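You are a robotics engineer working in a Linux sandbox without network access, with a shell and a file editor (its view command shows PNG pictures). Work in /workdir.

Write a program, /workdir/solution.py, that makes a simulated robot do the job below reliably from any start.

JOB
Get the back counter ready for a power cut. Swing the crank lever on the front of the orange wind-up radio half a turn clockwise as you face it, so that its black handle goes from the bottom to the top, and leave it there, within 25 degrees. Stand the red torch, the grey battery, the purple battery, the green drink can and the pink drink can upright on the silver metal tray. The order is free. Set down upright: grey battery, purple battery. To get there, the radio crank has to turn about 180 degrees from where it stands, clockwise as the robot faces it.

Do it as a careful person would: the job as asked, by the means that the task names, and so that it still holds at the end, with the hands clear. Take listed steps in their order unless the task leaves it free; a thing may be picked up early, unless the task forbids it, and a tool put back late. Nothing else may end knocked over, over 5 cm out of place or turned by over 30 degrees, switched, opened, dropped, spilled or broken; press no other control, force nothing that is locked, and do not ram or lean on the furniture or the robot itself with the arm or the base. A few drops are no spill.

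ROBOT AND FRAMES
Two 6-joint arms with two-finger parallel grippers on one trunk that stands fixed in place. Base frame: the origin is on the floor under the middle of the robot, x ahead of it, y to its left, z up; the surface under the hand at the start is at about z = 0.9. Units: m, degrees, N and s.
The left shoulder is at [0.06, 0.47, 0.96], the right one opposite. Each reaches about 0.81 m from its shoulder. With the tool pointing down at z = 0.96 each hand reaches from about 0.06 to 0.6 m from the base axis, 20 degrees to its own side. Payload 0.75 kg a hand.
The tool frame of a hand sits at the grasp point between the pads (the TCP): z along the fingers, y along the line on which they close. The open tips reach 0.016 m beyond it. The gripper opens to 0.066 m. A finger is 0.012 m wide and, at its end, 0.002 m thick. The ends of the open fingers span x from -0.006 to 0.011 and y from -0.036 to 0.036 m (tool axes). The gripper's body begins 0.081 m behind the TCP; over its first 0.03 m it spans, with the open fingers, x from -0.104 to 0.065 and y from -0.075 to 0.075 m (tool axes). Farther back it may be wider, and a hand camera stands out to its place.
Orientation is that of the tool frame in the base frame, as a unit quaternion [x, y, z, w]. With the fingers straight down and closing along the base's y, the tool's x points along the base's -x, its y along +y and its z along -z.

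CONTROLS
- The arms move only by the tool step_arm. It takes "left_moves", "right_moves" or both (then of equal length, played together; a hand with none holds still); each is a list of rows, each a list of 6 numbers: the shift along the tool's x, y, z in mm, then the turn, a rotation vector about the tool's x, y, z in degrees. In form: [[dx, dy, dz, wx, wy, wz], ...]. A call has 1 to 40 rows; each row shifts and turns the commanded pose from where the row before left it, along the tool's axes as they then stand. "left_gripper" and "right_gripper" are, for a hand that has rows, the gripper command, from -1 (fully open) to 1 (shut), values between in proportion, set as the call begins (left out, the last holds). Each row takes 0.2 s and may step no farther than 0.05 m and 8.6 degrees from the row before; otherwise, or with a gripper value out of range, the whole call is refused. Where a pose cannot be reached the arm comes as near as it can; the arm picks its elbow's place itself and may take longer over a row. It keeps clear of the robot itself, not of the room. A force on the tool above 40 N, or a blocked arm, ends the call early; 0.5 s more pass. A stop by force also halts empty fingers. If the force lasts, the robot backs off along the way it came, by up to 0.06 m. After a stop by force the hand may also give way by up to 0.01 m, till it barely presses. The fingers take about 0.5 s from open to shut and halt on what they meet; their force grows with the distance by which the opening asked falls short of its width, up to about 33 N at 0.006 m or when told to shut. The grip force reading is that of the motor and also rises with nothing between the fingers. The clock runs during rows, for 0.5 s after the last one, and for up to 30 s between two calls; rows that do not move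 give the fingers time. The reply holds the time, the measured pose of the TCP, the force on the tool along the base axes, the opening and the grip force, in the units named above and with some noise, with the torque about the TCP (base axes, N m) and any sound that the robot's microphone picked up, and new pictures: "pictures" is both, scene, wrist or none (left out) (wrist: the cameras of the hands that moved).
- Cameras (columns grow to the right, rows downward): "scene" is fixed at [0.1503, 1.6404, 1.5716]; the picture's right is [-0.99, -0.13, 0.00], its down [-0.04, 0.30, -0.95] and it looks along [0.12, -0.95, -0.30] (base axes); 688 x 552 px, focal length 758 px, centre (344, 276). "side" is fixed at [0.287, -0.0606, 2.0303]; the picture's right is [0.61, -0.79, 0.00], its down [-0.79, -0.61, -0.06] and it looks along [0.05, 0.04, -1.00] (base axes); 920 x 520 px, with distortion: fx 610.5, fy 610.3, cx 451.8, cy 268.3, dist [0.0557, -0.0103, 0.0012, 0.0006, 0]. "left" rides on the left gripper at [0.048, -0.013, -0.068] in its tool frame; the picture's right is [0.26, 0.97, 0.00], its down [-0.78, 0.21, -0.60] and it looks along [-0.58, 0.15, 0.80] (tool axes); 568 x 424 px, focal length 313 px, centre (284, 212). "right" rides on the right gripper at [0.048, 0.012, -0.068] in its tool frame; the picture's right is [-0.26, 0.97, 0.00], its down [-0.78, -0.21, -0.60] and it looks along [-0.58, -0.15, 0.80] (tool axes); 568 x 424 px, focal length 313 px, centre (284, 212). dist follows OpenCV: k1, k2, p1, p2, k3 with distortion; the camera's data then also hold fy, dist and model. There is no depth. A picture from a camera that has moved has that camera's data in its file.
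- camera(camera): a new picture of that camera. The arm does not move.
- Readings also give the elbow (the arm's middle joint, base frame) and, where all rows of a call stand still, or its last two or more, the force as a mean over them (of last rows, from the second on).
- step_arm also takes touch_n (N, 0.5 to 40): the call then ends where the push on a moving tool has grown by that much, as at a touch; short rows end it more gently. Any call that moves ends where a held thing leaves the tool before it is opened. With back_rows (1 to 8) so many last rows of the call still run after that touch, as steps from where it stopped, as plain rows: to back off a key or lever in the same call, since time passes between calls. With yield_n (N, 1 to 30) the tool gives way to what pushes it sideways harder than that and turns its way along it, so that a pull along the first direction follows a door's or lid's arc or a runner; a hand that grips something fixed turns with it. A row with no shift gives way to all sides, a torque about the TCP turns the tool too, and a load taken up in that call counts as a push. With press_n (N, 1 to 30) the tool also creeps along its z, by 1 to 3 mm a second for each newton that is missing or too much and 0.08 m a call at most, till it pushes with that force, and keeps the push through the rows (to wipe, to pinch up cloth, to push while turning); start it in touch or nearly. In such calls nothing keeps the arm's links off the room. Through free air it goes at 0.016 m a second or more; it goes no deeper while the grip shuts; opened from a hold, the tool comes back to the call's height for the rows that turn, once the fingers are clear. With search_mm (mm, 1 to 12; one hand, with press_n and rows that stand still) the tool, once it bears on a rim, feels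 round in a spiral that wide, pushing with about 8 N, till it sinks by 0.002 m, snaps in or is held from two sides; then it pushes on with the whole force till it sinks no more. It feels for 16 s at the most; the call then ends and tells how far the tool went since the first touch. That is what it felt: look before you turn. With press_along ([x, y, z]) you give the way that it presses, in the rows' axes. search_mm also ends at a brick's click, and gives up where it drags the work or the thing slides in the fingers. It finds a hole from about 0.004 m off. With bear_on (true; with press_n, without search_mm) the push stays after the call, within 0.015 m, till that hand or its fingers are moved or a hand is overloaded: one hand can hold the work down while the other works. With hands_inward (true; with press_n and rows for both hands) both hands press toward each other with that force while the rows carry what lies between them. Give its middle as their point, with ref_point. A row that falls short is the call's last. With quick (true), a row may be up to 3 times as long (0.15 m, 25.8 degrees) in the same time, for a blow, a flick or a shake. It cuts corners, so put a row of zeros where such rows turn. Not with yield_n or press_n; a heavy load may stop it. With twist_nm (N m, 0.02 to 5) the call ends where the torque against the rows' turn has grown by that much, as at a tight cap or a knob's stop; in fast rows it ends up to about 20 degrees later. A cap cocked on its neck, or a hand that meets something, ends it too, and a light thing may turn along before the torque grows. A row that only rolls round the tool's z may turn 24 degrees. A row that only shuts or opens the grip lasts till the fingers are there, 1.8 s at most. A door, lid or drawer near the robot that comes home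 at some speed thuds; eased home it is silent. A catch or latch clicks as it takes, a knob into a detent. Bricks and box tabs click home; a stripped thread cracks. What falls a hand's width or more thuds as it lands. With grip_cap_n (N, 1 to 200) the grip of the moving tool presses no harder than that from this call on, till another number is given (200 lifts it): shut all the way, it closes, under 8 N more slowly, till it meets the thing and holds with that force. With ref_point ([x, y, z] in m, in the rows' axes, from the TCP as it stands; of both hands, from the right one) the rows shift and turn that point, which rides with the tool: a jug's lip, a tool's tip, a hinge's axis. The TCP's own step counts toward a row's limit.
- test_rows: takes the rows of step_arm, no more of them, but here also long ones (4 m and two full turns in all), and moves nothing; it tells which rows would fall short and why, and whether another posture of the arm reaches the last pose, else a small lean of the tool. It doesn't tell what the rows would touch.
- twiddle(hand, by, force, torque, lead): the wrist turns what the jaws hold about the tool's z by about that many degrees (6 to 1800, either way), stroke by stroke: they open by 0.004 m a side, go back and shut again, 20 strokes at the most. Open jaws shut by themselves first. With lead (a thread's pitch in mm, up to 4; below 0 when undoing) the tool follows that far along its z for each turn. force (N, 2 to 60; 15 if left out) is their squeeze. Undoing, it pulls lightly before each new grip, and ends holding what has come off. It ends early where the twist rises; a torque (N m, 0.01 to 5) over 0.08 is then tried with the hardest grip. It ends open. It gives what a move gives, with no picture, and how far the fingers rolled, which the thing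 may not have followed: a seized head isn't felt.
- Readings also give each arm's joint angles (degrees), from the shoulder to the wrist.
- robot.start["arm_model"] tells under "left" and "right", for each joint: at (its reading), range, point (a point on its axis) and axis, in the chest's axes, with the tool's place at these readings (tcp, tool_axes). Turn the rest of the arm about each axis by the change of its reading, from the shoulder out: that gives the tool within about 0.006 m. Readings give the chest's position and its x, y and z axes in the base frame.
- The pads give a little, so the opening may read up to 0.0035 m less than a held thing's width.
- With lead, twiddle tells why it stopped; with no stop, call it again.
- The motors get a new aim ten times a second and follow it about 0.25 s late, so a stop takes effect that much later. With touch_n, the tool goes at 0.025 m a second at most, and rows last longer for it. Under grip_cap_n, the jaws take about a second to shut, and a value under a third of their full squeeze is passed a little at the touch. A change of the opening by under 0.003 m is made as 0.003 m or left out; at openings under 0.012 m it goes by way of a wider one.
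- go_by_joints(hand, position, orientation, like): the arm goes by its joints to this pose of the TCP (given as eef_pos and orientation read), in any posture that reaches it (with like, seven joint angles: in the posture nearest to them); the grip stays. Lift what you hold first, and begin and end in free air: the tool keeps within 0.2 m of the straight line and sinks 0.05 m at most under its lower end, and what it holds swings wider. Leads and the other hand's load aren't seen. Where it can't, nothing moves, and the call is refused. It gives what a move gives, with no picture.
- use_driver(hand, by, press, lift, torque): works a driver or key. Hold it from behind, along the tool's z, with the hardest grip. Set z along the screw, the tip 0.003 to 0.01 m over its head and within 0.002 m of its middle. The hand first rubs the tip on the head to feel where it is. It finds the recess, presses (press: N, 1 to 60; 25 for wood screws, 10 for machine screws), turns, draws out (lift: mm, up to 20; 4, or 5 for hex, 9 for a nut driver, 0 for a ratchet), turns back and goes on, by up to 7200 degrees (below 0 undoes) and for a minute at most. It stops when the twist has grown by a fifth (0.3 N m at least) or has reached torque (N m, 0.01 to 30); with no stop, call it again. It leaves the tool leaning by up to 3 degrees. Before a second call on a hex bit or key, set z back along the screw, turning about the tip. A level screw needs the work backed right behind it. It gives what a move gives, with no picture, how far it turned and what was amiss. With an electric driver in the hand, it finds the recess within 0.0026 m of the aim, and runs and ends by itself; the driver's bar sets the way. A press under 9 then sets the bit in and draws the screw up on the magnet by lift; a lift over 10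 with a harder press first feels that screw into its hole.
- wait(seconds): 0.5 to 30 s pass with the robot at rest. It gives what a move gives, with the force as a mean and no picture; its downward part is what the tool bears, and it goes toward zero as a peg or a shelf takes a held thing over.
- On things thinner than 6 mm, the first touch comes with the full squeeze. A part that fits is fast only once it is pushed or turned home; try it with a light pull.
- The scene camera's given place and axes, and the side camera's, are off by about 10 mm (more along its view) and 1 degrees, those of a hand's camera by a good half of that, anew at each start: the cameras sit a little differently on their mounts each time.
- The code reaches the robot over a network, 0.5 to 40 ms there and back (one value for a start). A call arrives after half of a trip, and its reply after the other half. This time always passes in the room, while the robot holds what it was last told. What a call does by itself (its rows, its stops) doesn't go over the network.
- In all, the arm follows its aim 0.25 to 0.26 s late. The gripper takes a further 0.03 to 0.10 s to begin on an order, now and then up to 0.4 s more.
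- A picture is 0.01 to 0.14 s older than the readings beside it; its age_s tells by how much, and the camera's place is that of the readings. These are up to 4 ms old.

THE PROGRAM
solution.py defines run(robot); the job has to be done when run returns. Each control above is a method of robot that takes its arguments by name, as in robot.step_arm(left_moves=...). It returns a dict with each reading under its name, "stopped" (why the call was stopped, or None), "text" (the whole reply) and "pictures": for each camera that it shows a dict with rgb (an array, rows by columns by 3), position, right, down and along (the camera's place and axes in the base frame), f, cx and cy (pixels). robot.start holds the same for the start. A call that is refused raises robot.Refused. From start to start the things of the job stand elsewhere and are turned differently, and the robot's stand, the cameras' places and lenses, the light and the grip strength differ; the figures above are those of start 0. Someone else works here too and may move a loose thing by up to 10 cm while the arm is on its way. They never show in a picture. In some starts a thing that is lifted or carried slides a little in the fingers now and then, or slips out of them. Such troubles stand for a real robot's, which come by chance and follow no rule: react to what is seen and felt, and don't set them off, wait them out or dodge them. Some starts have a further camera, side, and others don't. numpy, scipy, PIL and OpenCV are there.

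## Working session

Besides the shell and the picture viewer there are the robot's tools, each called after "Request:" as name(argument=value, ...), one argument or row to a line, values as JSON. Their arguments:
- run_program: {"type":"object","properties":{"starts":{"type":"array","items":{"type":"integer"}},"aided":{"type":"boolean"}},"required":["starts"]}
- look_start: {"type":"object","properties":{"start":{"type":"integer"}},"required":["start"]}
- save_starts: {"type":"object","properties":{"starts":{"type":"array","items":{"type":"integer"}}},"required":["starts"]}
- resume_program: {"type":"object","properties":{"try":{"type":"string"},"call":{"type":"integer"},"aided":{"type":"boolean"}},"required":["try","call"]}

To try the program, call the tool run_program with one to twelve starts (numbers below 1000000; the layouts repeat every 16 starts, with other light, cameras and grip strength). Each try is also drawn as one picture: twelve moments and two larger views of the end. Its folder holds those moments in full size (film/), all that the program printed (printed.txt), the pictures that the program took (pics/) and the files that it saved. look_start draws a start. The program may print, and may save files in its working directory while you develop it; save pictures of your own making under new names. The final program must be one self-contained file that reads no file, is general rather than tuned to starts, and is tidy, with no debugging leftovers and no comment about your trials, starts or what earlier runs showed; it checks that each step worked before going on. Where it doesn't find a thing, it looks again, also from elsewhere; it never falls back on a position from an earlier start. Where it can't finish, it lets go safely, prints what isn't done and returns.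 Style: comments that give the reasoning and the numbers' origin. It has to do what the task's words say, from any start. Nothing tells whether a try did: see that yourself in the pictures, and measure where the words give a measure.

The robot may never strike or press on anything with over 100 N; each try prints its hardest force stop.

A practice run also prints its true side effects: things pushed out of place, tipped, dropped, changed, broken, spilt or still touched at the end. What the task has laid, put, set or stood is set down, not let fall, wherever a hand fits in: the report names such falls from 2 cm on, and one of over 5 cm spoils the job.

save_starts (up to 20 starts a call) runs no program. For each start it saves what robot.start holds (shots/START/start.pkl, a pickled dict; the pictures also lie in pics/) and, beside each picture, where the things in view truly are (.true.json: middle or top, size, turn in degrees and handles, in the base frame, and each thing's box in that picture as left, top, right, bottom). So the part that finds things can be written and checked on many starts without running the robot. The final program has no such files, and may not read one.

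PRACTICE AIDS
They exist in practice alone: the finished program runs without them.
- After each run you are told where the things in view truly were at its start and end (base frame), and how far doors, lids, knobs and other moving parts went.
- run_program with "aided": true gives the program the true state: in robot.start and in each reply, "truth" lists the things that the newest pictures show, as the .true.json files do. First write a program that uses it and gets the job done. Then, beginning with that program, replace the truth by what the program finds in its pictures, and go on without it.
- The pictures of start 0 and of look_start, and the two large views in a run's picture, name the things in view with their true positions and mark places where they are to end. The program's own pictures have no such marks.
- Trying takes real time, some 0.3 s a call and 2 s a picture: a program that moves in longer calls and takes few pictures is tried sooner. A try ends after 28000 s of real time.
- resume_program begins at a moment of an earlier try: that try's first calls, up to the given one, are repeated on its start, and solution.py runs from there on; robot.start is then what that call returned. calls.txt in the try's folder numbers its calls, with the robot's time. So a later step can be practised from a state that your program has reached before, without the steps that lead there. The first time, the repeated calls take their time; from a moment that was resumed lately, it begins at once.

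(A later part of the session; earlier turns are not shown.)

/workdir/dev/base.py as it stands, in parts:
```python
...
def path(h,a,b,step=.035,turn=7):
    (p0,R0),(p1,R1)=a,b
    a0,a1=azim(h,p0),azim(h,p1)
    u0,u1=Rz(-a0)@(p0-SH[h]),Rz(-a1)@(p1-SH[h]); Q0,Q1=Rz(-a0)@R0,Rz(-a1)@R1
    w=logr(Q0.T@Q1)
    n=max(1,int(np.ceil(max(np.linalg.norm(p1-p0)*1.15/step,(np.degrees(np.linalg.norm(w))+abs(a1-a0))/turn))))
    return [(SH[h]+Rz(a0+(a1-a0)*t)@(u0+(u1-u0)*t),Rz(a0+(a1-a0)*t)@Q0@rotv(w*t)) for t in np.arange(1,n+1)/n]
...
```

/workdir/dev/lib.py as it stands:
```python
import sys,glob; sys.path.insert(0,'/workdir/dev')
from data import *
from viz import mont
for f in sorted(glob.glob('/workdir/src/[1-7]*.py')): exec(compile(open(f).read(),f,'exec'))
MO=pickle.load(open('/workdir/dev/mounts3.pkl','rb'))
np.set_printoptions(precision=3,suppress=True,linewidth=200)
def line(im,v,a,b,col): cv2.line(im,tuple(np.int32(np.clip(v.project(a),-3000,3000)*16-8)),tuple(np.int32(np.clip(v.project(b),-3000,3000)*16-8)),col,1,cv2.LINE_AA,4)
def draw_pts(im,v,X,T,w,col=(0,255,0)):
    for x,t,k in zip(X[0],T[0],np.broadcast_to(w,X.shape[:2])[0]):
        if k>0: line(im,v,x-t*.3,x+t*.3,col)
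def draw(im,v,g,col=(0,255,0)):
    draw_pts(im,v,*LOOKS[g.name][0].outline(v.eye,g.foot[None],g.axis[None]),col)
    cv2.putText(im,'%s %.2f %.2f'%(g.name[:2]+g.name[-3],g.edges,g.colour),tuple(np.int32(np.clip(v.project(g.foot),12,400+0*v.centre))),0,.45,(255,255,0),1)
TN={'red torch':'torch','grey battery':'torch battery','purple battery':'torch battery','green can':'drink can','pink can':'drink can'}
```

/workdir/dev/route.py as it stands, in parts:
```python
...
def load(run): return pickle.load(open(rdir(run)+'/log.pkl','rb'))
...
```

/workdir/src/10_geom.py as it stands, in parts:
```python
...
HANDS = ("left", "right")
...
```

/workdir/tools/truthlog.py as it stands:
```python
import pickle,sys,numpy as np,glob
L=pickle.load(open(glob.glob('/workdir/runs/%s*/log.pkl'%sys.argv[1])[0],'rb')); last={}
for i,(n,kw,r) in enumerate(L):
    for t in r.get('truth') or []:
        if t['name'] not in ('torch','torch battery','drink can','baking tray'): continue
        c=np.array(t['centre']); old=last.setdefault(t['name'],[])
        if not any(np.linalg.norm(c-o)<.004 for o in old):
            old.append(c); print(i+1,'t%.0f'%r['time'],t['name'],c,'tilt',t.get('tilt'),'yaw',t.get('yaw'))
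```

```bash
cd /workdir && grep -n "SETBACK\|TIP\|PLAN\|LIES\|STOPPED\|picked\|contact" runs/024_start47/trace.txt | cut -c1-200 | cut -d: -f2- | head -150; python tools/truthlog.py 024_start47 | head -60
```

```text
[1] TIP {'grey battery', 'green can'}
[13] PLAN 1.07 ['red tor', 'grey br', 'purpler', 'green l', 'pink cl'] [ 0.43  -0.383  1.035 13.241 45.     0.   ] [ 0.39  -0.083  1.035 49.586 45.     0.   ]
[15] PLAN 1.07 ['red tor', 'grey br', 'purpler', 'green l', 'pink cl'] [ 0.425 -0.377  1.035 14.23  45.     0.   ] [ 0.39  -0.083  1.035 49.586 45.     0.   ]
[23] picked roll 1.8 floor (898.1) droop 0.31
[33] contact (4.7)
[38] PLAN 0.94 ['grey br', 'purpler', 'green l', 'pink cl'] [  0.528  -0.395   0.94  -20.923  45.      0.   ] [ 0.611 -0.095  0.94  34.26  45.     0.   ]
[40] PLAN 0.95 ['grey br', 'purpler', 'green l', 'pink cl'] [  0.524  -0.393   0.94  -20.581  45.      0.   ] [ 0.611 -0.095  0.94  34.26  45.     0.   ]
[47] picked roll 0.4 floor (901.1) droop 0.35
[53] TIPPED grey battery [ 0.595 -0.106  0.9  ] [0.307 0.187 0.933]
[53] SETBACK tipped on purpose
[56] SETBACK out of reach
[59] SETBACK out of reach
[62] SETBACK out of reach
[64] SETBACK out of reach
[67] SETBACK out of reach
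[70] SETBACK out of reach
[73] SETBACK out of reach
[76] PLAN 1.08 ['green l', 'purpler', 'pink cl'] [ 0.485  0.193  0.995 11.878 62.     0.   ] [  0.525  -0.044   0.995 -62.817  62.      0.   ]
[79] PLAN 1.06 ['green l', 'purpler', 'pink cl'] [ 0.482  0.188  0.995 11.232 62.     0.   ] [  0.525  -0.044   0.995 -62.817  62.      0.   ]
[90] picked roll -2.8 floor (899.4) droop 0.27
[99] TIPPED green can [0.419 0.173 0.9  ] [0.527 0.107 0.843]
[99] SETBACK tipped on purpose
[103] see green can 0.88 seen 1.00 rng 0.36 at (518.5 170.6) err (1.5 -3.4) tilt 90 LIES 14 -2 bias [0.7 1.7 1.9]
[103] PLAN 2.54 ['green l', 'purpler', 'pink cl'] [  0.531   0.174   0.929  55.743 -41.3    49.225] [  0.525  -0.044   0.98  -62.817  62.      0.   ]
[105] see green can 0.97 seen 1.00 rng 0.30 at (518.8 170.0) err (1.9 -4.3) tilt 90 LIES 14 -2 bias [0.7 1.7 1.9]
[105] PLAN 2.57 ['green l', 'purpler', 'pink cl'] [  0.531   0.173   0.929  55.754 -41.426  49.054] [  0.525  -0.044   0.98  -62.817  62.      0.   ]
[109] see green can 1.04 seen 1.00 rng 0.17 at (522.1 173.6) err (6.4 0.9) tilt 90 LIES 14 -1 bias [0.7 1.7 1.9]
[116] picked roll 46.8 floor (901.6) droop 0.30
[119] STOPPED in row 20 (left hand): the force on the tool passed its limit at 40 N (the readings are from after the
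[120] SETBACK stopped in row 20 (left hand): the force on the tool passed its limit at 40 N (the readings are from after the stop); the commanded pose is now the measured one
[123] STOPPED in row 8 (left hand): the force on the tool passed its limit at 40 N (the readings are from after the 
[124] SETBACK stopped in row 8 (left hand): the force on the tool passed its limit at 40 N (the readings are from after the stop); the commanded pose is now the measured one
[127] STOPPED in row 5 (left hand): the force on the tool passed its limit at 40 N (the readings are from after the 
[128] SETBACK stopped in row 5 (left hand): the force on the tool passed its limit at 40 N (the readings are from after the stop); the commanded pose is now the measured one
[136] contact (4.3)
[139] SETBACK out of reach
[142] SETBACK out of reach
[145] SETBACK out of reach
[148] SETBACK out of reach
[153] see green can 0.96 seen 1.00 rng 0.30 at (517.1 173.8) err (1.1 -5.2) tilt 90 LIES 20 -3 bias [0.7 1.7 1.9]
[153] PLAN 1.84 ['purpler', 'green l', 'pink cl'] [ 0.634 -0.384  0.94  23.551 45.     0.   ] [ 0.475 -0.134  0.94  68.995 45.     0.   ]
[156] PLAN 1.84 ['purpler', 'green l', 'pink cl'] [ 0.632 -0.383  0.94  23.665 45.     0.   ] [ 0.475 -0.134  0.94  68.995 45.     0.   ]
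[163] picked roll 2.5 floor (895.9) droop 0.93
[173] contact (7.3)
[178] see green can 0.80 seen 0.50 rng 0.47 at (520.4 185.3) err (8.7 21.3) tilt 90 LIES 13 -3 bias [-0.7 -1.2 -0.8]
[178] PLAN 2.69 ['pink cl', 'green l'] [  0.444   0.308   0.995 -52.874  62.      0.   ] [  0.525  -0.044   0.995 -62.817  62.      0.   ]
[181] see green can 0.82 seen 0.58 rng 0.39 at (522.2 181.7) err (9.3 -3.2) tilt 90 LIES 13 -6 bias [0.6 1.8 1.9]
[181] PLAN 0.72 ['pink cl', 'green l'] [  0.446   0.308   0.995 -37.775  45.      0.   ] [  0.471   0.001   0.995 -63.75   45.      0.   ]
[189] picked roll -1.2 floor (905.3) droop 0.97
[211] contact (-60.5)
[216] SETBACK the pink can doesn't show where it was put
[221] see green can 0.89 seen 0.53 rng 0.46 at (528.2 182.2) err (20.0 3.8) tilt 90 LIES 26 -3 bias [-0.6 -1.1 -0.8]
[221] see pink can 1.10 seen 1.00 rng 0.32 at (476.0 -4.3) err (10.0 -3.3) tilt 90 LIES -66 1 bias [-0.6 -1.1 -0.8]
[221] PLAN 9.13 ['pink cr', 'green l'] [  0.481  -0.016   0.929  95.63   28.905 158.947] [ 0.624 -0.03   0.98  37.937 62.     0.   ]
[223] see green can 0.89 seen 0.50 rng 0.45 at (531.2 182.1) err (18.8 2.9) tilt 90 LIES 27 -3 bias [-0.5 -1.1 -0.8]
[223] see pink can 1.13 seen 1.00 rng 0.31 at (476.0 -3.5) err (10.0 -1.7) tilt 90 LIES -65 0 bias [-0.5 -1.1 -0.8]
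[223] PLAN 8.95 ['pink cr', 'green l'] [  0.481  -0.015   0.929  96.518  29.435 159.308] [ 0.624 -0.03   0.98  37.937 62.     0.   ]
[227] see pink can 1.35 seen 1.00 rng 0.17 at (471.9 -5.2) err (4.3 -4.9) tilt 90 LIES -66 -0 bias [-0.4 -1.2 -0.9]
[233] picked roll 160.4 floor (902.2) droop 1.39
[236] STOPPED in row 4 (right hand): the force on the tool passed its limit at 40 N (the readings are from after the
[237] SETBACK stopped in row 4 (right hand): the force on the tool passed its limit at 40 N (the readings are from after the stop); the commanded pose is now the measured one
[240] STOPPED in row 3 (right hand): the force on the tool passed its limit at 40 N (the readings are from after the
[241] SETBACK stopped in row 3 (right hand): the force on the tool passed its limit at 40 N (the readings are from after the stop); the commanded pose is now the measured one
[245] STOPPED in row 3 (right hand): the force on the tool passed its limit at 40 N (the readings are from after the
[246] SETBACK stopped in row 3 (right hand): the force on the tool passed its limit at 40 N (the readings are from after the stop); the commanded pose is now the measured one
[249] STOPPED in row 3 (right hand): the force on the tool passed its limit at 40 N (the readings are from after the
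[250] SETBACK stopped in row 3 (right hand): the force on the tool passed its limit at 40 N (the readings are from after the stop); the commanded pose is now the measured one
[253] contact (-0.4)
[257] see pink can 1.34 seen 1.00 rng 0.18 at (472.9 -21.8) err (3.4 -4.9) tilt 90 LIES -66 -0 bias [-0.4 -1.2 -1.1]
[265] see green can 0.95 seen 1.00 rng 0.39 at (527.3 179.3) err (-0.9 -3.5) tilt 90 LIES 21 -1 bias [0.8 2.1 2. ]
[265] see pink can 1.18 seen 0.85 rng 0.40 at (473.1 -22.2) err (6.1 -5.7) tilt 90 LIES -65 1 bias [-0.2 -1.2 -1.2]
[265] SETBACK the pink can had to be put back
[267] see green can 0.86 seen 0.64 rng 0.47 at (529.6 182.0) err (16.6 6.7) tilt 90 LIES 25 -2 bias [-0.2 -1.1 -1.2]
[267] see pink can 1.13 seen 1.00 rng 0.33 at (483.2 -10.6) err (13.2 6.4) tilt 90 LIES -65 -0 bias [-0.2 -1.1 -1.2]
[267] PLAN 4.55 ['pink cr', 'green l'] [  0.489  -0.022   0.929  82.222  34.335 142.673] [ 0.587 -0.036  0.98  24.474 62.     0.   ]
[269] see green can 0.89 seen 0.54 rng 0.45 at (529.3 182.4) err (13.1 3.8) tilt 90 LIES 24 -1 bias [-0.1 -1.1 -1.2]
[269] see pink can 1.14 seen 1.00 rng 0.31 at (482.3 -11.1) err (11.5 5.5) tilt 90 LIES -63 -1 bias [-0.1 -1.1 -1.2]
[269] PLAN 5.03 ['pink cr', 'green l'] [  0.488  -0.023   0.929  85.089  34.927 143.327] [ 0.587 -0.036  0.98  24.474 62.     0.   ]
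[273] see pink can 1.36 seen 1.00 rng 0.17 at (475.6 -18.4) err (3.1 -4.2) tilt 90 LIES -65 -1 bias [-0.1 -1.2 -1.4]
[279] picked roll 146.0 floor (900.1) droop 1.61
[283] STOPPED in row 3 (right hand): the force on the tool passed its limit at 40 N (the readings are from after the
[284] SETBACK stopped in row 3 (right hand): the force on the tool passed its limit at 40 N (the readings are from after the stop); the commanded pose is now the measured one
[285] STOPPED in row 3 (right hand): the force on the tool passed its limit at 40 N (the readings are from after the
[286] SETBACK stopped in row 3 (right hand): the force on the tool passed its limit at 40 N (the readings are from after the stop); the commanded pose is now the measured one
[287] STOPPED in row 3 (right hand): the force on the tool passed its limit at 40 N (the readings are from after the
[288] SETBACK stopped in row 3 (right hand): the force on the tool passed its limit at 40 N (the readings are from after the stop); the commanded pose is now the measured one
[292] STOPPED in row 3 (right hand): the force on the tool passed its limit at 40 N (the readings are from after the
[293] SETBACK stopped in row 3 (right hand): the force on the tool passed its limit at 40 N (the readings are from after the stop); the commanded pose is now the measured one
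[298] contact (13.5)
[303] SETBACK the pink can doesn't show where it was put
[309] see pink can 1.18 seen 1.00 rng 0.35 at (627.7 217.9) err (-3.3 -3.1) tilt 90 LIES -20 -1 bias [0.8 2.1 2. ]
[309] PLAN 3.19 ['pink cl', 'green l'] [  0.64    0.213   0.929 -57.381  30.719 -42.021] [  0.474   0.543   0.929 -20.     30.719 -42.021]
[311] see pink can 1.34 seen 1.00 rng 0.32 at (636.4 216.6) err (12.2 -5.4) tilt 90 LIES -22 2 bias [0.8 2.1 2. ]
[311] PLAN 2.76 ['pink cl', 'green l'] [  0.648   0.212   0.929 -56.051  33.237 -38.582] [  0.474   0.543   0.929 -20.     33.237 -38.582]
[314] see pink can 1.53 seen 0.70 rng 0.18 at (639.7 214.8) err (10.0 -7.0) tilt 90 LIES -21 4 bias [0.8 2.1 2. ]
[326] picked roll -41.2 floor (902.3) droop 1.18
[341] contact (-2.1)
[346] see pink can 1.49 seen 0.54 rng 0.19 at (465.2 535.3) err (19.6 4.2) tilt 90 LIES 17 4 bias [0.8 2.1 2. ]
[346] PLAN 1.76 ['green l', 'pink cl'] [   0.541    0.188    0.929 -113.486   41.208 -130.649] [  0.496  -0.011   0.98  -77.763  62.      0.   ]
[348] SETBACK the green can doesn't show where it was
[364] see pink can 0.98 seen 0.39 rng 0.37 at (461.9 533.3) err (2.4 2.0) tilt 90 LIES 15 2 bias [0.7 2.2 2.2]
[366] see green can 0.81 seen 1.00 rng 0.42 at (477.9 285.0) err (1.9 0.0) tilt 90 LIES 20 -2 bias [0.7 2.2 2.2]
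[366] see pink can 1.29 seen 0.63 rng 0.41 at (459.2 531.6) err (1.1 1.4) tilt 90 LIES 14 -3 bias [0.7 2.2 2.2]
[366] PLAN 2.09 ['green l', 'pink cl'] [  0.49    0.289   0.928  36.618 -31.824  19.21 ] [  0.496  -0.011   0.98  -77.763  62.      0.   ]
[368] see green can 0.82 seen 1.00 rng 0.30 at (477.7 282.9) err (1.6 -3.2) tilt 90 LIES 21 -2 bias [0.7 2.2 2.2]
[368] PLAN 2.08 ['green l', 'pink cl'] [  0.49    0.287   0.929  37.87  -31.353  19.486] [  0.496  -0.011   0.98  -77.763  62.      0.   ]
[371] see green can 0.70 seen 1.00 rng 0.18 at (477.3 283.3) err (1.2 -1.5) tilt 90 LIES 21 -1 bias [0.7 2.2 2.2]
[376] picked roll 16.8 floor (894.9) droop 1.14
[388] contact (16.4)
[393] SETBACK the green can doesn't show where it was put
[398] PLAN 1.58 ['pink cl'] [  0.472   0.535   0.928  30.454 -32.615  18.765] [  0.376   0.023   0.98  -84.712  62.      0.   ]
[401] see pink can 1.37 seen 1.00 rng 0.31 at (461.0 531.0) err (16.8 5.7) tilt 90 LIES 13 -2 bias [0.7 2.2 2.2]
[401] PLAN 1.44 ['pink cl'] [  0.474   0.534   0.929  30.133 -31.573  19.356] [  0.376   0.023   0.98  -84.712  62.      0.   ]
[404] see pink can 1.21 seen 1.00 rng 0.18 at (454.9 528.6) err (1.2 2.2) tilt 90 LIES 13 -1 bias [0.7 2.2 2.2]
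[411] picked roll 17.4 floor (894.5) droop 1.30
[414] STOPPED in row 5 (left hand): the held thing left the tool; the commanded pose is now the measured one
[415] SETBACK stopped in row 5 (left hand): the held thing left the tool; the commanded pose is now the measured one
[418] SETBACK out of reach
[421] SETBACK out of reach
[424] SETBACK out of reach
[426] see pink can 1.08 seen 1.00 rng 0.33 at (471.7 511.7) err (16.7 6.7) tilt 90 LIES 12 2 bias [0.7 2.2 2.2]
[426] PLAN 1.22 ['pink cl'] [  0.484   0.514   0.93   31.578 -27.239  22.273] [  0.376   0.023   0.98  -84.712  62.      0.   ]
[428] see pink can 1.05 seen 1.00 rng 0.31 at (471.7 511.6) err (16.6 6.6) tilt 90 LIES 12 2 bias [0.7 2.2 2.2]
[428] PLAN 1.28 ['pink cl'] [  0.484   0.514   0.929  31.306 -27.667  21.946] [  0.376   0.023   0.98  -84.712  62.      0.   ]
[431] see pink can 1.05 seen 0.96 rng 0.18 at (460.4 510.7) err (0.6 5.3) tilt 90 LIES 12 1 bias [0.7 2.2 2.2]
[435] picked roll 19.8 floor (894.7) droop 1.27
[447] contact (13.5)
[452] SETBACK the pink can doesn't show where it was put
1 t0 torch battery [ 0.517 -0.389  0.93 ] tilt 0 yaw -53.0
1 t0 baking tray [ 0.477 -0.062  0.909] tilt 0 yaw -12.0
1 t0 torch [ 0.419 -0.373  0.975] tilt 0 yaw 103.0
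1 t0 torch battery [ 0.624 -0.378  0.93 ] tilt 0 yaw -148.0
1 t0 drink can [0.474 0.19  0.967] tilt 0 yaw 5.0
1 t0 drink can [0.447 0.311 0.967] tilt 0 yaw -8.0
24 t80 torch [ 0.419 -0.373  1.009] tilt 0 yaw 103.0
25 t88 torch [ 0.384 -0.085  1.008] tilt 0 yaw 139.0
27 t90 torch [ 0.384 -0.084  0.994] tilt 0 yaw 139.0
29 t92 torch [ 0.384 -0.084  0.987] tilt 0 yaw 139.0
30 t93 torch [ 0.384 -0.084  0.982] tilt 1 yaw 139.0
48 t129 torch battery [ 0.517 -0.388  0.96 ] tilt 0 yaw -53.0
49 t130 torch battery [ 0.517 -0.389  0.967] tilt 0 yaw -53.0
50 t139 torch battery [ 0.608 -0.095  0.966] tilt 1 yaw 0.0
52 t144 torch battery [ 0.599 -0.099  0.953] tilt 19 yaw -1.0
53 t147 torch battery [ 0.587 -0.107  0.934] tilt 0 yaw 0.0
74 t177 torch battery [ 0.552 -0.137  0.934] tilt 0 yaw -6.0
74 t177 baking tray [ 0.447 -0.082  0.909] tilt 0 yaw -17.0
74 t177 torch [ 0.353 -0.095  0.979] tilt 0 yaw 134.0
91 t228 drink can [0.475 0.188 0.995] tilt 1 yaw 5.0
92 t228 drink can [0.475 0.188 1.001] tilt 1 yaw 5.0
93 t237 drink can [ 0.528 -0.011  1.004] tilt 5 yaw -63.0
94 t240 drink can [ 0.525 -0.042  0.994] tilt 3 yaw -72.0
96 t249 drink can [0.507 0.132 0.998] tilt 1 yaw -12.0
98 t258 drink can [0.456 0.185 0.988] tilt 29 yaw 4.0
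99 t259 drink can [0.517 0.174 0.929] tilt 90 yaw 103.0
112 t296 drink can [0.519 0.168 0.929] tilt 90 yaw 101.0
116 t301 drink can [0.517 0.178 0.929] tilt 90 yaw 104.0
117 t302 drink can [0.517 0.18  0.953] tilt 86 yaw 101.0
118 t303 drink can [0.516 0.179 0.959] tilt 86 yaw 101.0
119 t308 drink can [0.492 0.175 0.953] tilt 77 yaw 87.0
120 t309 drink can [0.492 0.176 0.946] tilt 78 yaw 87.0
121 t310 drink can [0.493 0.176 0.938] tilt 80 yaw 89.0
122 t311 drink can [0.49  0.175 0.97 ] tilt 79 yaw 88.0
123 t313 drink can [0.487 0.177 0.952] tilt 78 yaw 86.0
124 t314 drink can [0.487 0.178 0.945] tilt 79 yaw 87.0
125 t315 drink can [0.489 0.179 0.929] tilt 90 yaw 93.0
126 t317 drink can [0.484 0.177 0.983] tilt 87 yaw 90.0
127 t318 drink can [0.488 0.18  0.963] tilt 89 yaw 93.0
130 t322 drink can [0.49  0.181 0.982] tilt 88 yaw 94.0
131 t326 drink can [0.512 0.171 0.951] tilt 95 yaw 108.0
132 t327 drink can [0.512 0.172 0.942] tilt 96 yaw 109.0
133 t328 drink can [0.512 0.173 0.936] tilt 96 yaw 110.0
135 t330 drink can [0.513 0.171 0.929] tilt 90 yaw 104.0
138 t334 drink can [0.515 0.164 0.929] tilt 90 yaw 104.0
148 t345 drink can [0.512 0.167 0.929] tilt 90 yaw 105.0
164 t407 torch battery [ 0.624 -0.377  0.956] tilt 1 yaw -148.0
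165 t408 torch battery [ 0.623 -0.377  0.966] tilt 1 yaw -148.0
166 t417 torch battery [ 0.471 -0.149  0.964] tilt 2 yaw -103.0
167 t418 torch battery [ 0.472 -0.137  0.96 ] tilt 0 yaw -103.0
168 t420 torch battery [ 0.472 -0.137  0.947] tilt 1 yaw -103.0
169 t421 torch battery [ 0.472 -0.137  0.943] tilt 1 yaw -103.0
170 t422 torch battery [ 0.472 -0.137  0.938] tilt 1 yaw -103.0
174 t427 torch battery [ 0.474 -0.136  0.934] tilt 0 yaw -103.0
190 t467 drink can [0.449 0.313 0.97 ] tilt 1 yaw -5.0
191 t475 drink can [0.477 0.024 0.984] tilt 4 yaw -29.0
192 t477 drink can [0.476 0.017 0.983] tilt 8 yaw -29.0
193 t478 drink can [0.47  0.01  0.979] tilt 15 yaw -28.0
199 t485 drink can [0.468 0.007 0.976] tilt 19 yaw -30.0
211 t497 torch battery [ 0.552 -0.114  0.934] tilt 0 yaw -4.0
```

View /workdir/runs/024_start47/film.png

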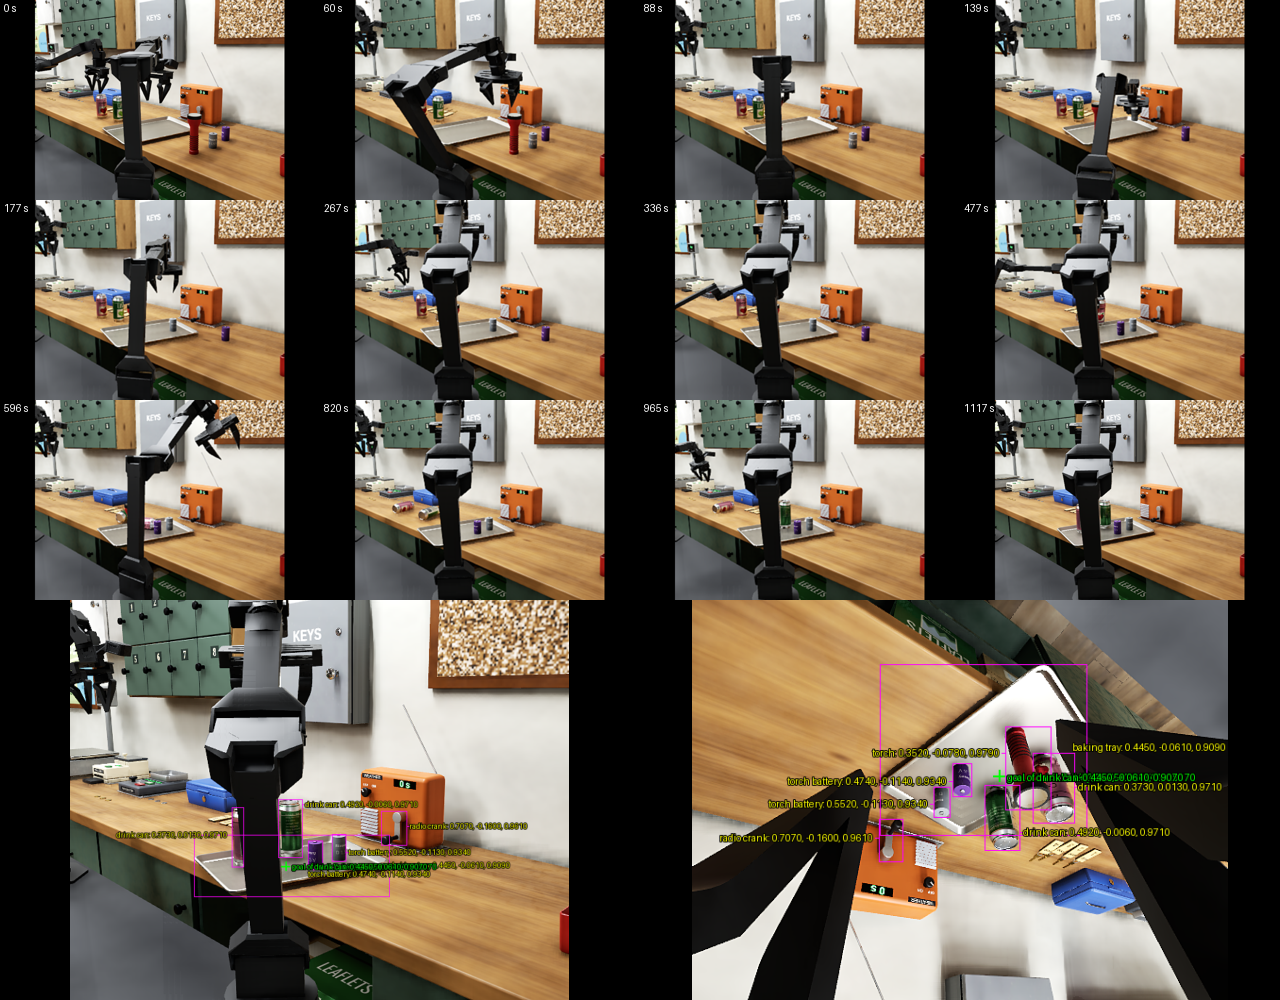

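```bash
cd /workdir && show(){ awk -v a=$2 -v b=$3 '{n=substr($1,2)+0} n>=a&&n<=b' runs/$1/trace.txt | cut -c1-190; }; show 024_start47 178 216; echo; show 024_start47 50 99
```

```text
[178]    r let_go/look t432 (457 -177 994.7) lag (0.8 1.3 -18.5) r1.8 F 16,10,-1 w54.0 g0
[178] see grey battery 0.76 seen 0.70 rng 0.19 at (553.5 -137.5) err (0.0 -0.7) tilt 0 axis [0.8 1. ] bias [-0.7 -1.2 -0.8]
[178] see purple battery 1.25 seen 0.93 rng 0.16 at (475.6 -133.6) err (2.3 3.1) tilt 0 axis [-0.2  0. ] bias [-0.7 -1.2 -0.8]
[178] see green can 0.80 seen 0.50 rng 0.47 at (520.4 185.3) err (8.7 21.3) tilt 90 LIES 13 -3 bias [-0.7 -1.2 -0.8]
[178] PLAN 2.69 ['pink cl', 'green l'] [  0.444   0.308   0.995 -52.874  62.      0.   ] [  0.525  -0.044   0.995 -62.817  62.      0.   ]
[179]    r park/travel t440 (203 -335 1268.2) lag (-2.7 -1.1 -3.7) r0.2 F -3,-7,-18 w54.0 g0 off (-3.3 -1.6 -1.8)
[180]    l preview/travel t445 (332 355 1116.4) lag (-2.3 0.3 -5.2) r0.6 F -9,4,-9 w66.0 g0 off (-1.4 -0.0 -3.6)
[181]    l preview/look t446 (332 355 1116.4) lag (-2.3 0.3 -5.2) r0.6 F -9,3,-10 w66.0 g0
[181] see green can 0.82 seen 0.58 rng 0.39 at (522.2 181.7) err (9.3 -3.2) tilt 90 LIES 13 -6 bias [0.6 1.8 1.9]
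[181] see pink can 1.16 seen 1.00 rng 0.27 at (446.0 307.9) err (2.0 -3.4) tilt 0 axis [-0.7  0.1] bias [0.6 1.8 1.9]
[181] PLAN 0.72 ['pink cl', 'green l'] [  0.446   0.308   0.995 -37.775  45.      0.   ] [  0.471   0.001   0.995 -63.75   45.      0.   ]
[182]    l move_thing/fingers t449 (332 355 1116.4) lag (-2.3 0.3 -5.2) r0.6 F -9,3,-10 w66.0 g0
[183]    l hover/travel t452 (406 338 1063.2) lag (-1.1 0.6 -0.1) r0.2 F 0,-1,7 w66.0 g0 off (-2.4 0.8 -1.8)
[184]    l hover/look t453 (406 338 1063.2) lag (-1.1 0.6 -0.1) r0.2 F -1,0,7 w66.0 g0
[184] see pink can 1.01 seen 0.66 rng 0.17 at (447.9 310.1) err (1.9 0.3) tilt 0 axis [-0.4  0.4] bias [0.7 1.9 1.8]
[185]    l move_thing/hover t457 (446 312 1064.3) lag (-3.9 1.7 -7.2) r1.0 F -11,5,-4 w66.0 g0 off (-3.1 1.5 -3.6)
[186]    l settle/shift t458 (449 311 1064.7) lag (-3.7 1.5 -6.8) r0.8 F -11,4,-4 w66.0 g0 off (-3.0 1.3 -3.2)
[187]    l hover/look t459 (449 311 1064.7) lag (-3.7 1.5 -6.8) r0.8 F -12,5,-4 w66.0 g0
[187] hover check 0.93 seen 0.40 (-1.1 -1.2)
[188]    l move_thing/pick t462 (450 311 1000.3) lag (0.1 0.5 -1.6) r0.3 F -3,-0,3 w66.0 g0 off (-1.5 0.9 -2.6)
[189]    l pick/fingers t464 (451 311 1000.3) lag (0.5 0.8 -1.6) r0.4 F -1,1,5 w56.8 g19
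[189] picked roll -1.2 floor (905.3) droop 0.97
[190]    l rise/shift t467 (452 311 1033.1) lag (-0.0 1.4 -25.7) r3.3 F 3,-2,-13 w56.8 g19 off (-0.2 1.6 -4.8)
[192]    l bring/carry t477 (475 5 1046.3) lag (2.5 4.6 -2.5) r0.8 F -13,14,-3 w56.8 g20 off (3.6 3.5 11.0)
[192] carried at (46.0)
[193]    l set_down/shift t478 (466 -8 1035.5) lag (-5.2 -8.8 19.6) r3.0 F 10,-15,20 w57.3 g21 off (-5.1 -8.9 28.2)
[194]    l set_down/shift t479 (466 -8 1034.3) lag (-5.6 -9.3 22.4) r3.3 F 11,-16,20 w57.5 g22 off (-5.4 -9.4 31.0)
[195]    l set_down/shift t480 (466 -9 1033.1) lag (-5.4 -9.9 25.2) r3.6 F 12,-17,20 w57.5 g21 off (-5.2 -10.0 33.8)
[196]    l set_down/shift t481 (465 -9 1031.5) lag (-5.9 -10.3 27.6) r3.9 F 8,-16,20 w57.5 g22 off (-5.6 -10.5 36.2)
[197]    l set_down/shift t482 (465 -10 1030.0) lag (-6.0 -11.0 30.1) r4.2 F 8,-16,23 w57.5 g22 off (-5.7 -11.2 38.7)
[198]    l set_down/shift t483 (465 -10 1028.9) lag (-6.2 -11.3 33.1) r4.3 F 7,-14,22 w57.5 g22 off (-5.9 -11.5 41.6)
[199]    l set_down/shift t485 (464 -11 1025.4) lag (-7.1 -12.5 33.6) r4.8 F 8,-16,22 w58.0 g20 off (-6.7 -12.7 42.1)
[200]    l set_down/shift t486 (464 -11 1023.0) lag (-7.7 -12.6 35.2) r4.8 F 4,-11,22 w58.0 g21 off (-7.3 -12.8 43.7)
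[201]    l set_down/shift t486 (464 -12 1022.2) lag (-8.0 -13.2 38.4) r5.0 F 0,-10,21 w58.0 g21 off (-7.5 -13.5 46.9)
[202]    l set_down/shift t487 (463 -13 1021.4) lag (-8.3 -13.8 41.6) r5.4 F 2,-11,25 w58.3 g22 off (-7.8 -14.1 50.1)
[203]    l set_down/shift t489 (462 -13 1017.7) lag (-9.2 -14.5 41.9) r5.6 F 4,-14,25 w59.0 g21 off (-8.7 -14.8 50.4)
[204]    l set_down/shift t490 (463 -14 1016.6) lag (-8.9 -14.7 44.8) r5.9 F 1,-10,26 w58.7 g20 off (-8.3 -15.0 53.3)
[205]    l set_down/shift t491 (463 -13 1014.4) lag (-8.8 -14.0 46.6) r6.1 F 2,-9,26 w58.7 g20 off (-8.2 -14.4 55.1)
[206]    l set_down/shift t492 (464 -13 1012.4) lag (-8.0 -14.3 48.7) r6.3 F 1,-11,27 w58.7 g20 off (-7.4 -14.7 57.1)
[207]    l set_down/shift t493 (465 -12 1004.9) lag (-6.3 -13.3 45.2) r6.4 F -0,-6,21 w58.7 g20 off (-5.6 -13.7 53.6)
[208]    l set_down/shift t494 (470 -8 987.1) lag (-1.4 -8.5 31.4) r4.8 F 6,-12,20 w56.0 g19 off (-0.7 -8.9 39.8)
[209]    l set_down/shift t494 (471 -7 985.8) lag (-1.2 -8.4 34.1) r5.0 F 7,-10,21 w56.0 g18 off (-0.4 -8.8 42.5)
[210]    l set_down/shift t495 (471 -8 983.0) lag (-1.0 -9.1 35.3) r5.1 F 6,-10,21 w56.3 g19 off (-0.2 -9.6 43.7)
[211]    l set_down/shift t497 (467 -2 939.8) lag (-4.5 -3.2 -3.9) r0.6 F 1,-6,6 w52.2 g18 off (-3.7 -3.7 4.5)
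[211] contact (-60.5)
[212]    l let_go/fingers t498 (470 -0 939.6) lag (-2.1 -1.2 -4.1) r0.5 F 0,-3,5 w66.0 g0
[213]    l rise/shift t501 (470 2 985.8) lag (-0.6 0.5 -36.3) r3.3 F 3,-4,-8 w66.0 g0 off (-1.0 0.9 -14.7)
[214]    l rise/shift t502 (470 2 1004.5) lag (-0.2 0.3 -36.6) r3.4 F 1,-1,-9 w66.0 g0 off (-1.1 1.1 -15.0)
[215]    l move_thing/let_go t504 (445 39 1006.2) lag (-0.3 -0.9 -27.0) r2.7 F 14,-16,0 w66.0 g0 off (-2.6 1.2 -11.6)
[216]    l let_go/look t505 (445 39 1006.2) lag (-0.3 -0.9 -27.0) r2.7 F 15,-15,1 w66.0 g0
[216] see purple battery 1.03 seen 1.00 rng 0.25 at (476.1 -129.8) err (3.1 -5.8) tilt 0 axis [-0.1  1.9] bias [0.8 2.  2.1]
[216] SETBACK the pink can doesn't show where it was put

[50]    r bring/carry t139 (612 -96 974.4) lag (-0.6 -1.8 -3.0) r1.0 F -23,-15,-6 w32.0 g18 off (1.0 -0.7 -1.7)
[51]    l tray_has_moved/look t140 (182 317 1271.9) lag (-3.1 5.5 2.0) r0.9 F -2,6,-15 w66.0 g0
[51] box tray 0.53 [ 0.49  -0.067  2.952] (13.5 -5.0) 1.1
[51] box tray 0.56 [ 0.494 -0.064  2.996] (16.7 -2.0) 3.6
[52]    r move_thing/set_down t144 (606 -99 962.0) lag (-5.0 -4.1 -0.5) r12.9 F -9,-7,-2 w32.0 g18 off (-4.3 -3.6 -0.1)
[53]    r set_down/fingers t147 (605 -99 949.8) lag (-6.2 -4.3 -12.7) r11.7 F 8,6,1 w66.0 g0
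[53] TIPPED grey battery [ 0.595 -0.106  0.9  ] [0.307 0.187 0.933]
[53] SETBACK tipped on purpose
[54]    r withdraw/fingers t148 (605 -99 949.8) lag (-6.2 -4.3 -12.7) r11.7 F 8,6,1 w66.0 g0
[56]    r rise/shift t152 (592 -107 991.0) lag (-0.6 0.2 -3.7) r0.5 F 2,2,6 w66.0 g0
[56] SETBACK out of reach
[57]    r withdraw/fingers t153 (592 -107 989.3) lag (-0.5 0.2 -5.4) r0.7 F 3,2,6 w66.0 g0
[59]    r attempt/withdraw t155 (591 -109 975.9) lag (-0.5 -0.9 -9.4) r1.0 F -12,-9,-2 w66.0 g0
[59] SETBACK out of reach
[60]    r withdraw/fingers t156 (591 -109 975.9) lag (-0.5 -0.9 -9.4) r1.0 F -9,-6,-1 w66.0 g0
[62]    r attempt/withdraw t157 (590 -109 961.5) lag (-0.9 -0.5 -14.4) r1.5 F -15,-10,-4 w66.0 g0
[62] SETBACK out of reach
[64]    r look_for/travel t159 (587 -111 956.5) lag (-0.8 -0.3 -9.6) r1.2 F -14,-9,-2 w66.0 g0
[64] SETBACK out of reach
[65]    r withdraw/fingers t160 (587 -111 956.3) lag (-0.8 -0.3 -9.8) r1.2 F -13,-9,-1 w66.0 g0
[67]    r rise/shift t162 (584 -113 937.0) lag (-1.2 -0.2 -6.3) r0.7 F 5,3,6 w66.0 g0
[67] SETBACK out of reach
[68]    r withdraw/fingers t164 (584 -113 936.4) lag (-1.3 -0.3 -6.9) r0.7 F 5,4,6 w66.0 g0
[70]    r attempt/withdraw t165 (583 -115 929.6) lag (-0.2 -0.5 -4.7) r0.6 F -2,-0,4 w66.0 g0
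[70] SETBACK out of reach
[71]    r withdraw/fingers t166 (583 -115 929.6) lag (-0.3 -0.5 -4.7) r0.6 F -2,-2,4 w66.0 g0
[73]    r attempt/withdraw t168 (581 -116 921.0) lag (-0.3 -0.1 -2.9) r0.4 F 5,4,11 w65.8 g0
[73] SETBACK out of reach
[75]    r look_for/travel t178 (489 -177 1120.8) lag (-0.7 0.4 -7.1) r1.2 F -19,-13,-14 w66.0 g0 off (0.8 1.4 -9.2)
[76]    r look_for/look t179 (489 -177 1120.8) lag (-0.7 0.4 -7.1) r1.1 F -9,-6,-5 w66.0 g0
[76] see grey battery 1.03 seen 1.00 rng 0.28 at (556.8 -137.8) err (4.8 -0.8) tilt 0 axis [-0.9  0.9] bias [-0.7 -1.2 -0.9]
[76] PLAN 1.08 ['green l', 'purpler', 'pink cl'] [ 0.485  0.193  0.995 11.878 62.     0.   ] [  0.525  -0.044   0.995 -62.817  62.      0.   ]
[77]    r park/travel t186 (206 -333 1267.8) lag (-0.9 -0.4 -3.0) r0.4 F -5,-5,-18 w66.0 g0 off (-0.2 0.3 -2.2)
[78]    l preview/travel t191 (383 259 1119.8) lag (-4.0 2.6 1.7) r0.8 F -10,7,-8 w66.0 g0 off (-2.0 1.2 -0.2)
[79]    l preview/look t192 (383 259 1119.8) lag (-4.0 2.6 1.7) r0.8 F -12,7,-8 w66.0 g0
[79] see green can 1.22 seen 1.00 rng 0.27 at (481.5 188.2) err (5.0 -4.8) tilt 0 axis [-0.   0.9] bias [0.6 1.7 1.7]
[79] see pink can 1.14 seen 0.81 rng 0.23 at (448.3 309.5) err (-1.7 -3.3) tilt 0 axis [0.3 0.8] bias [0.6 1.7 1.7]
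[79] PLAN 1.06 ['green l', 'purpler', 'pink cl'] [ 0.482  0.188  0.995 11.232 62.     0.   ] [  0.525  -0.044   0.995 -62.817  62.      0.   ]
[80]    l move_thing/fingers t195 (383 259 1119.8) lag (-4.0 2.6 1.7) r0.8 F -11,6,-8 w66.0 g0
[81]    l hover/travel t200 (383 170 1066.2) lag (-1.0 3.1 3.4) r0.5 F -5,14,-2 w66.0 g0 off (-0.1 1.2 1.2)
[82]    l hover/look t201 (383 170 1066.2) lag (-1.0 3.1 3.4) r0.5 F -4,13,-2 w66.0 g0
[82] see green can 0.71 seen 0.51 rng 0.20 at (481.8 190.1) err (8.0 1.2) tilt 0 axis [2.8 1.7] bias [0.6 1.7 1.7]
[82] see pink can 0.80 seen 0.49 rng 0.24 at (446.3 310.5) err (-2.8 0.5) tilt 0 axis [-0.5 -0.5] bias [0.6 1.7 1.7]
[83]    l move_thing/hover t205 (477 189 1052.9) lag (-2.4 1.9 3.7) r0.5 F -10,11,-2 w66.0 g0 off (-1.1 0.3 0.7)
[84]    l hover/look t206 (477 189 1052.5) lag (-2.3 2.0 3.3) r0.5 F -11,10,-1 w66.0 g0
[84] hover check 0.48 seen 0.31 (-3.8 1.3)
[85]    l hover/travel t214 (382 167 1062.7) lag (-0.9 -2.5 -11.2) r1.3 F 1,-1,-9 w66.0 g0 off (-1.2 -1.7 -2.3)
[86]    l hover/look t215 (382 167 1062.7) lag (-0.9 -2.5 -11.2) r1.3 F 0,-2,-7 w66.0 g0
[86] see green can 0.76 seen 0.53 rng 0.19 at (475.1 188.4) err (-5.0 -3.1) tilt 0 axis [-0.7  1.4] bias [0.6 1.7 1.7]
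[86] see pink can 0.81 seen 0.49 rng 0.23 at (443.1 308.7) err (-7.1 -4.0) tilt 0 axis [0.3 0.2] bias [0.6 1.7 1.7]
[87]    l move_thing/hover t219 (468 185 1059.2) lag (-2.6 1.7 2.5) r0.7 F -9,10,-2 w66.0 g0 off (-1.4 0.1 0.1)
[88]    l hover/look t220 (468 185 1059.2) lag (-2.6 1.7 2.5) r0.7 F -9,11,-2 w66.0 g0
[88] hover check 0.49 seen 0.27 (3.6 -0.5)
[89]    l move_thing/pick t223 (469 185 995.4) lag (-0.6 -0.8 7.6) r1.1 F 0,-3,6 w66.0 g0 off (-1.2 0.1 1.3)
[90]    l pick/fingers t226 (469 185 994.4) lag (-0.1 -1.0 6.6) r1.1 F -1,3,5 w57.0 g20
[90] picked roll -2.8 floor (899.4) droop 0.27
[91]    l rise/shift t228 (470 184 1023.7) lag (-0.8 -1.9 -22.3) r2.5 F 2,-1,-14 w57.0 g19 off (-0.3 -1.6 -5.4)
[92]    l rise/shift t228 (470 184 1029.4) lag (-0.4 -1.7 -22.4) r2.4 F 1,-1,-13 w57.0 g20 off (0.0 -1.3 -5.4)
[94]    l bring/carry t240 (525 -44 1031.7) lag (-2.5 0.4 -4.9) r0.9 F -20,15,-5 w57.0 g20 off (-0.7 -0.7 2.3)
[95]    r tray_has_moved/look t240 (206 -333 1268.0) lag (-0.9 -0.3 -2.8) r0.4 F -4,-6,-18 w66.0 g0
[95] box tray 0.08 [ 0.472 -0.075  2.963] (25.4 7.0) 6.7
[95] box tray 0.48 [ 0.451 -0.093  2.833] (3.9 -11.0) -0.7
[97]    l bring/carry t253 (471 185 1024.8) lag (1.5 -2.5 -17.6) r1.9 F 10,-14,-6 w57.0 g20 off (0.7 -0.5 -4.6)
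[98]    l move_thing/set_down t258 (469 183 1017.4) lag (-2.8 -0.7 -1.1) r0.7 F -14,13,-8 w57.0 g19 off (-0.5 -2.1 2.0)
[99]    l set_down/fingers t259 (470 183 1017.8) lag (-2.2 -0.5 -0.7) r0.6 F -4,2,-0 w66.0 g0
[99] TIPPED green can [0.419 0.173 0.9  ] [0.527 0.107 0.843]
[99] SETBACK tipped on purpose
```

```bash
cd /workdir/dev && export OMP_NUM_THREADS=1 OPENBLAS_NUM_THREADS=1 && cat > slides.py <<'E'
from route import *
import os
for d in sorted(glob.glob('/workdir/runs/0[12]*')):
    if not os.path.exists(d+'/log.pkl') or (len(sys.argv)>1 and not any(os.path.basename(d).startswith(a) for a in sys.argv[1:])): continue
    try: L=pickle.load(open(d+'/log.pkl','rb'))
    except Exception as e: continue
    out=[]
    for h in HANDS:
        cur=None
        for i,e in enumerate(L):
            r=e[-1] if isinstance(e,tuple) else e
            if not isinstance(r,dict) or h+'_eef_pos' not in r: continue
            p=np.array(r[h+'_eef_pos']); R=Rotation.from_quat(r[h+'_orientation']).as_matrix()
            T=[t for t in r.get('truth') or [] if t['name'] in('torch','torch battery','drink can') and np.linalg.norm(np.array(t['centre'])-p)<.1]
            held=r[h+'_finger_force']>8 and r[h+'_width']>.027 and T
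            if held:
                t=min(T,key=lambda t:np.linalg.norm(np.array(t['centre'])-p)); rel=t['centre'][2]-p[2]
                if cur is None: cur=dict(n=t['name'],i=i+1,rel=rel,s=[],t=r['time'],g=r[h+'_finger_force'],tilt=t['tilt'])
                cur['s'].append((r['time']-cur['t'],1000*(rel-cur['rel']),t['tilt']))
            elif cur:
                out.append(cur); cur=None
    txt=[]
    for c in sorted(out,key=lambda c:c['i']):
        if c['tilt']>30: continue
        s=np.array(c['s']); low=s[:,1].min()
        txt.append('%s%.0f'%(c['n'][-3],low)+(' [%d: '%c['i']+' '.join('%.0fs:%.0f'%(a,b) for a,b,_ in s[:6])+']' if low<-7 else ''))
    if txt: print(os.path.basename(d),' '.join(txt))
E
python slides.py
```

```text
010_start4 c-0 e-2
011_start4 r-0 e-1
019_start32 e-1 c0 r0 e0 c0
019_start33 c-1 r-0 e-1 e-1 c0
019_start34 e-0 r-0 c0 e-1 c0
019_start35 r-0 c-0 e-1 e0 c-0
019_start36 r0 e-3 c-3 e-3 c-0
019_start37 e-1 c-15 [152: 0s:0 2s:-15 3s:-15 4s:-15 8s:-5 10s:-6] r-1 e-3 c-0
019_start38 c-3 e-0 e-1 r-1 c-2
021_start37 r-7 c-15 [122: 0s:0 2s:0 3s:0 11s:-6 14s:-15 15s:-15] e-5 e0 c0
021_start39 r0 e-1 c-6 e-7 [180: 0s:0 2s:-1 10s:-7 10s:-7 12s:-7 13s:-7] c-1
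022_start32 e-0 c0 e-2 c0
022_start4 r-0 e-4 e-3 c-1 c0
022_start42 e-5 r0 e-1 c0 c-0
022_start43 r-0 e-4 c0 e-1 c-2 c-3
023_start45 r-1 e-1 c-4 e-0 c-6
023_start46 c-2 c-23 [46: 0s:0 2s:-0 9s:-1 14s:-23] r-1
024_start47 r-1 e0 c-11 [90: 0s:0 2s:-1 3s:-1 11s:-11 14s:-10 15s:-10] e-4 c-31 [189: 0s:0 2s:-30 11s:-31 12s:-30 14s:-23 15s:-23]
024_start48 c0 e-4 r0 e-0 c-3
```

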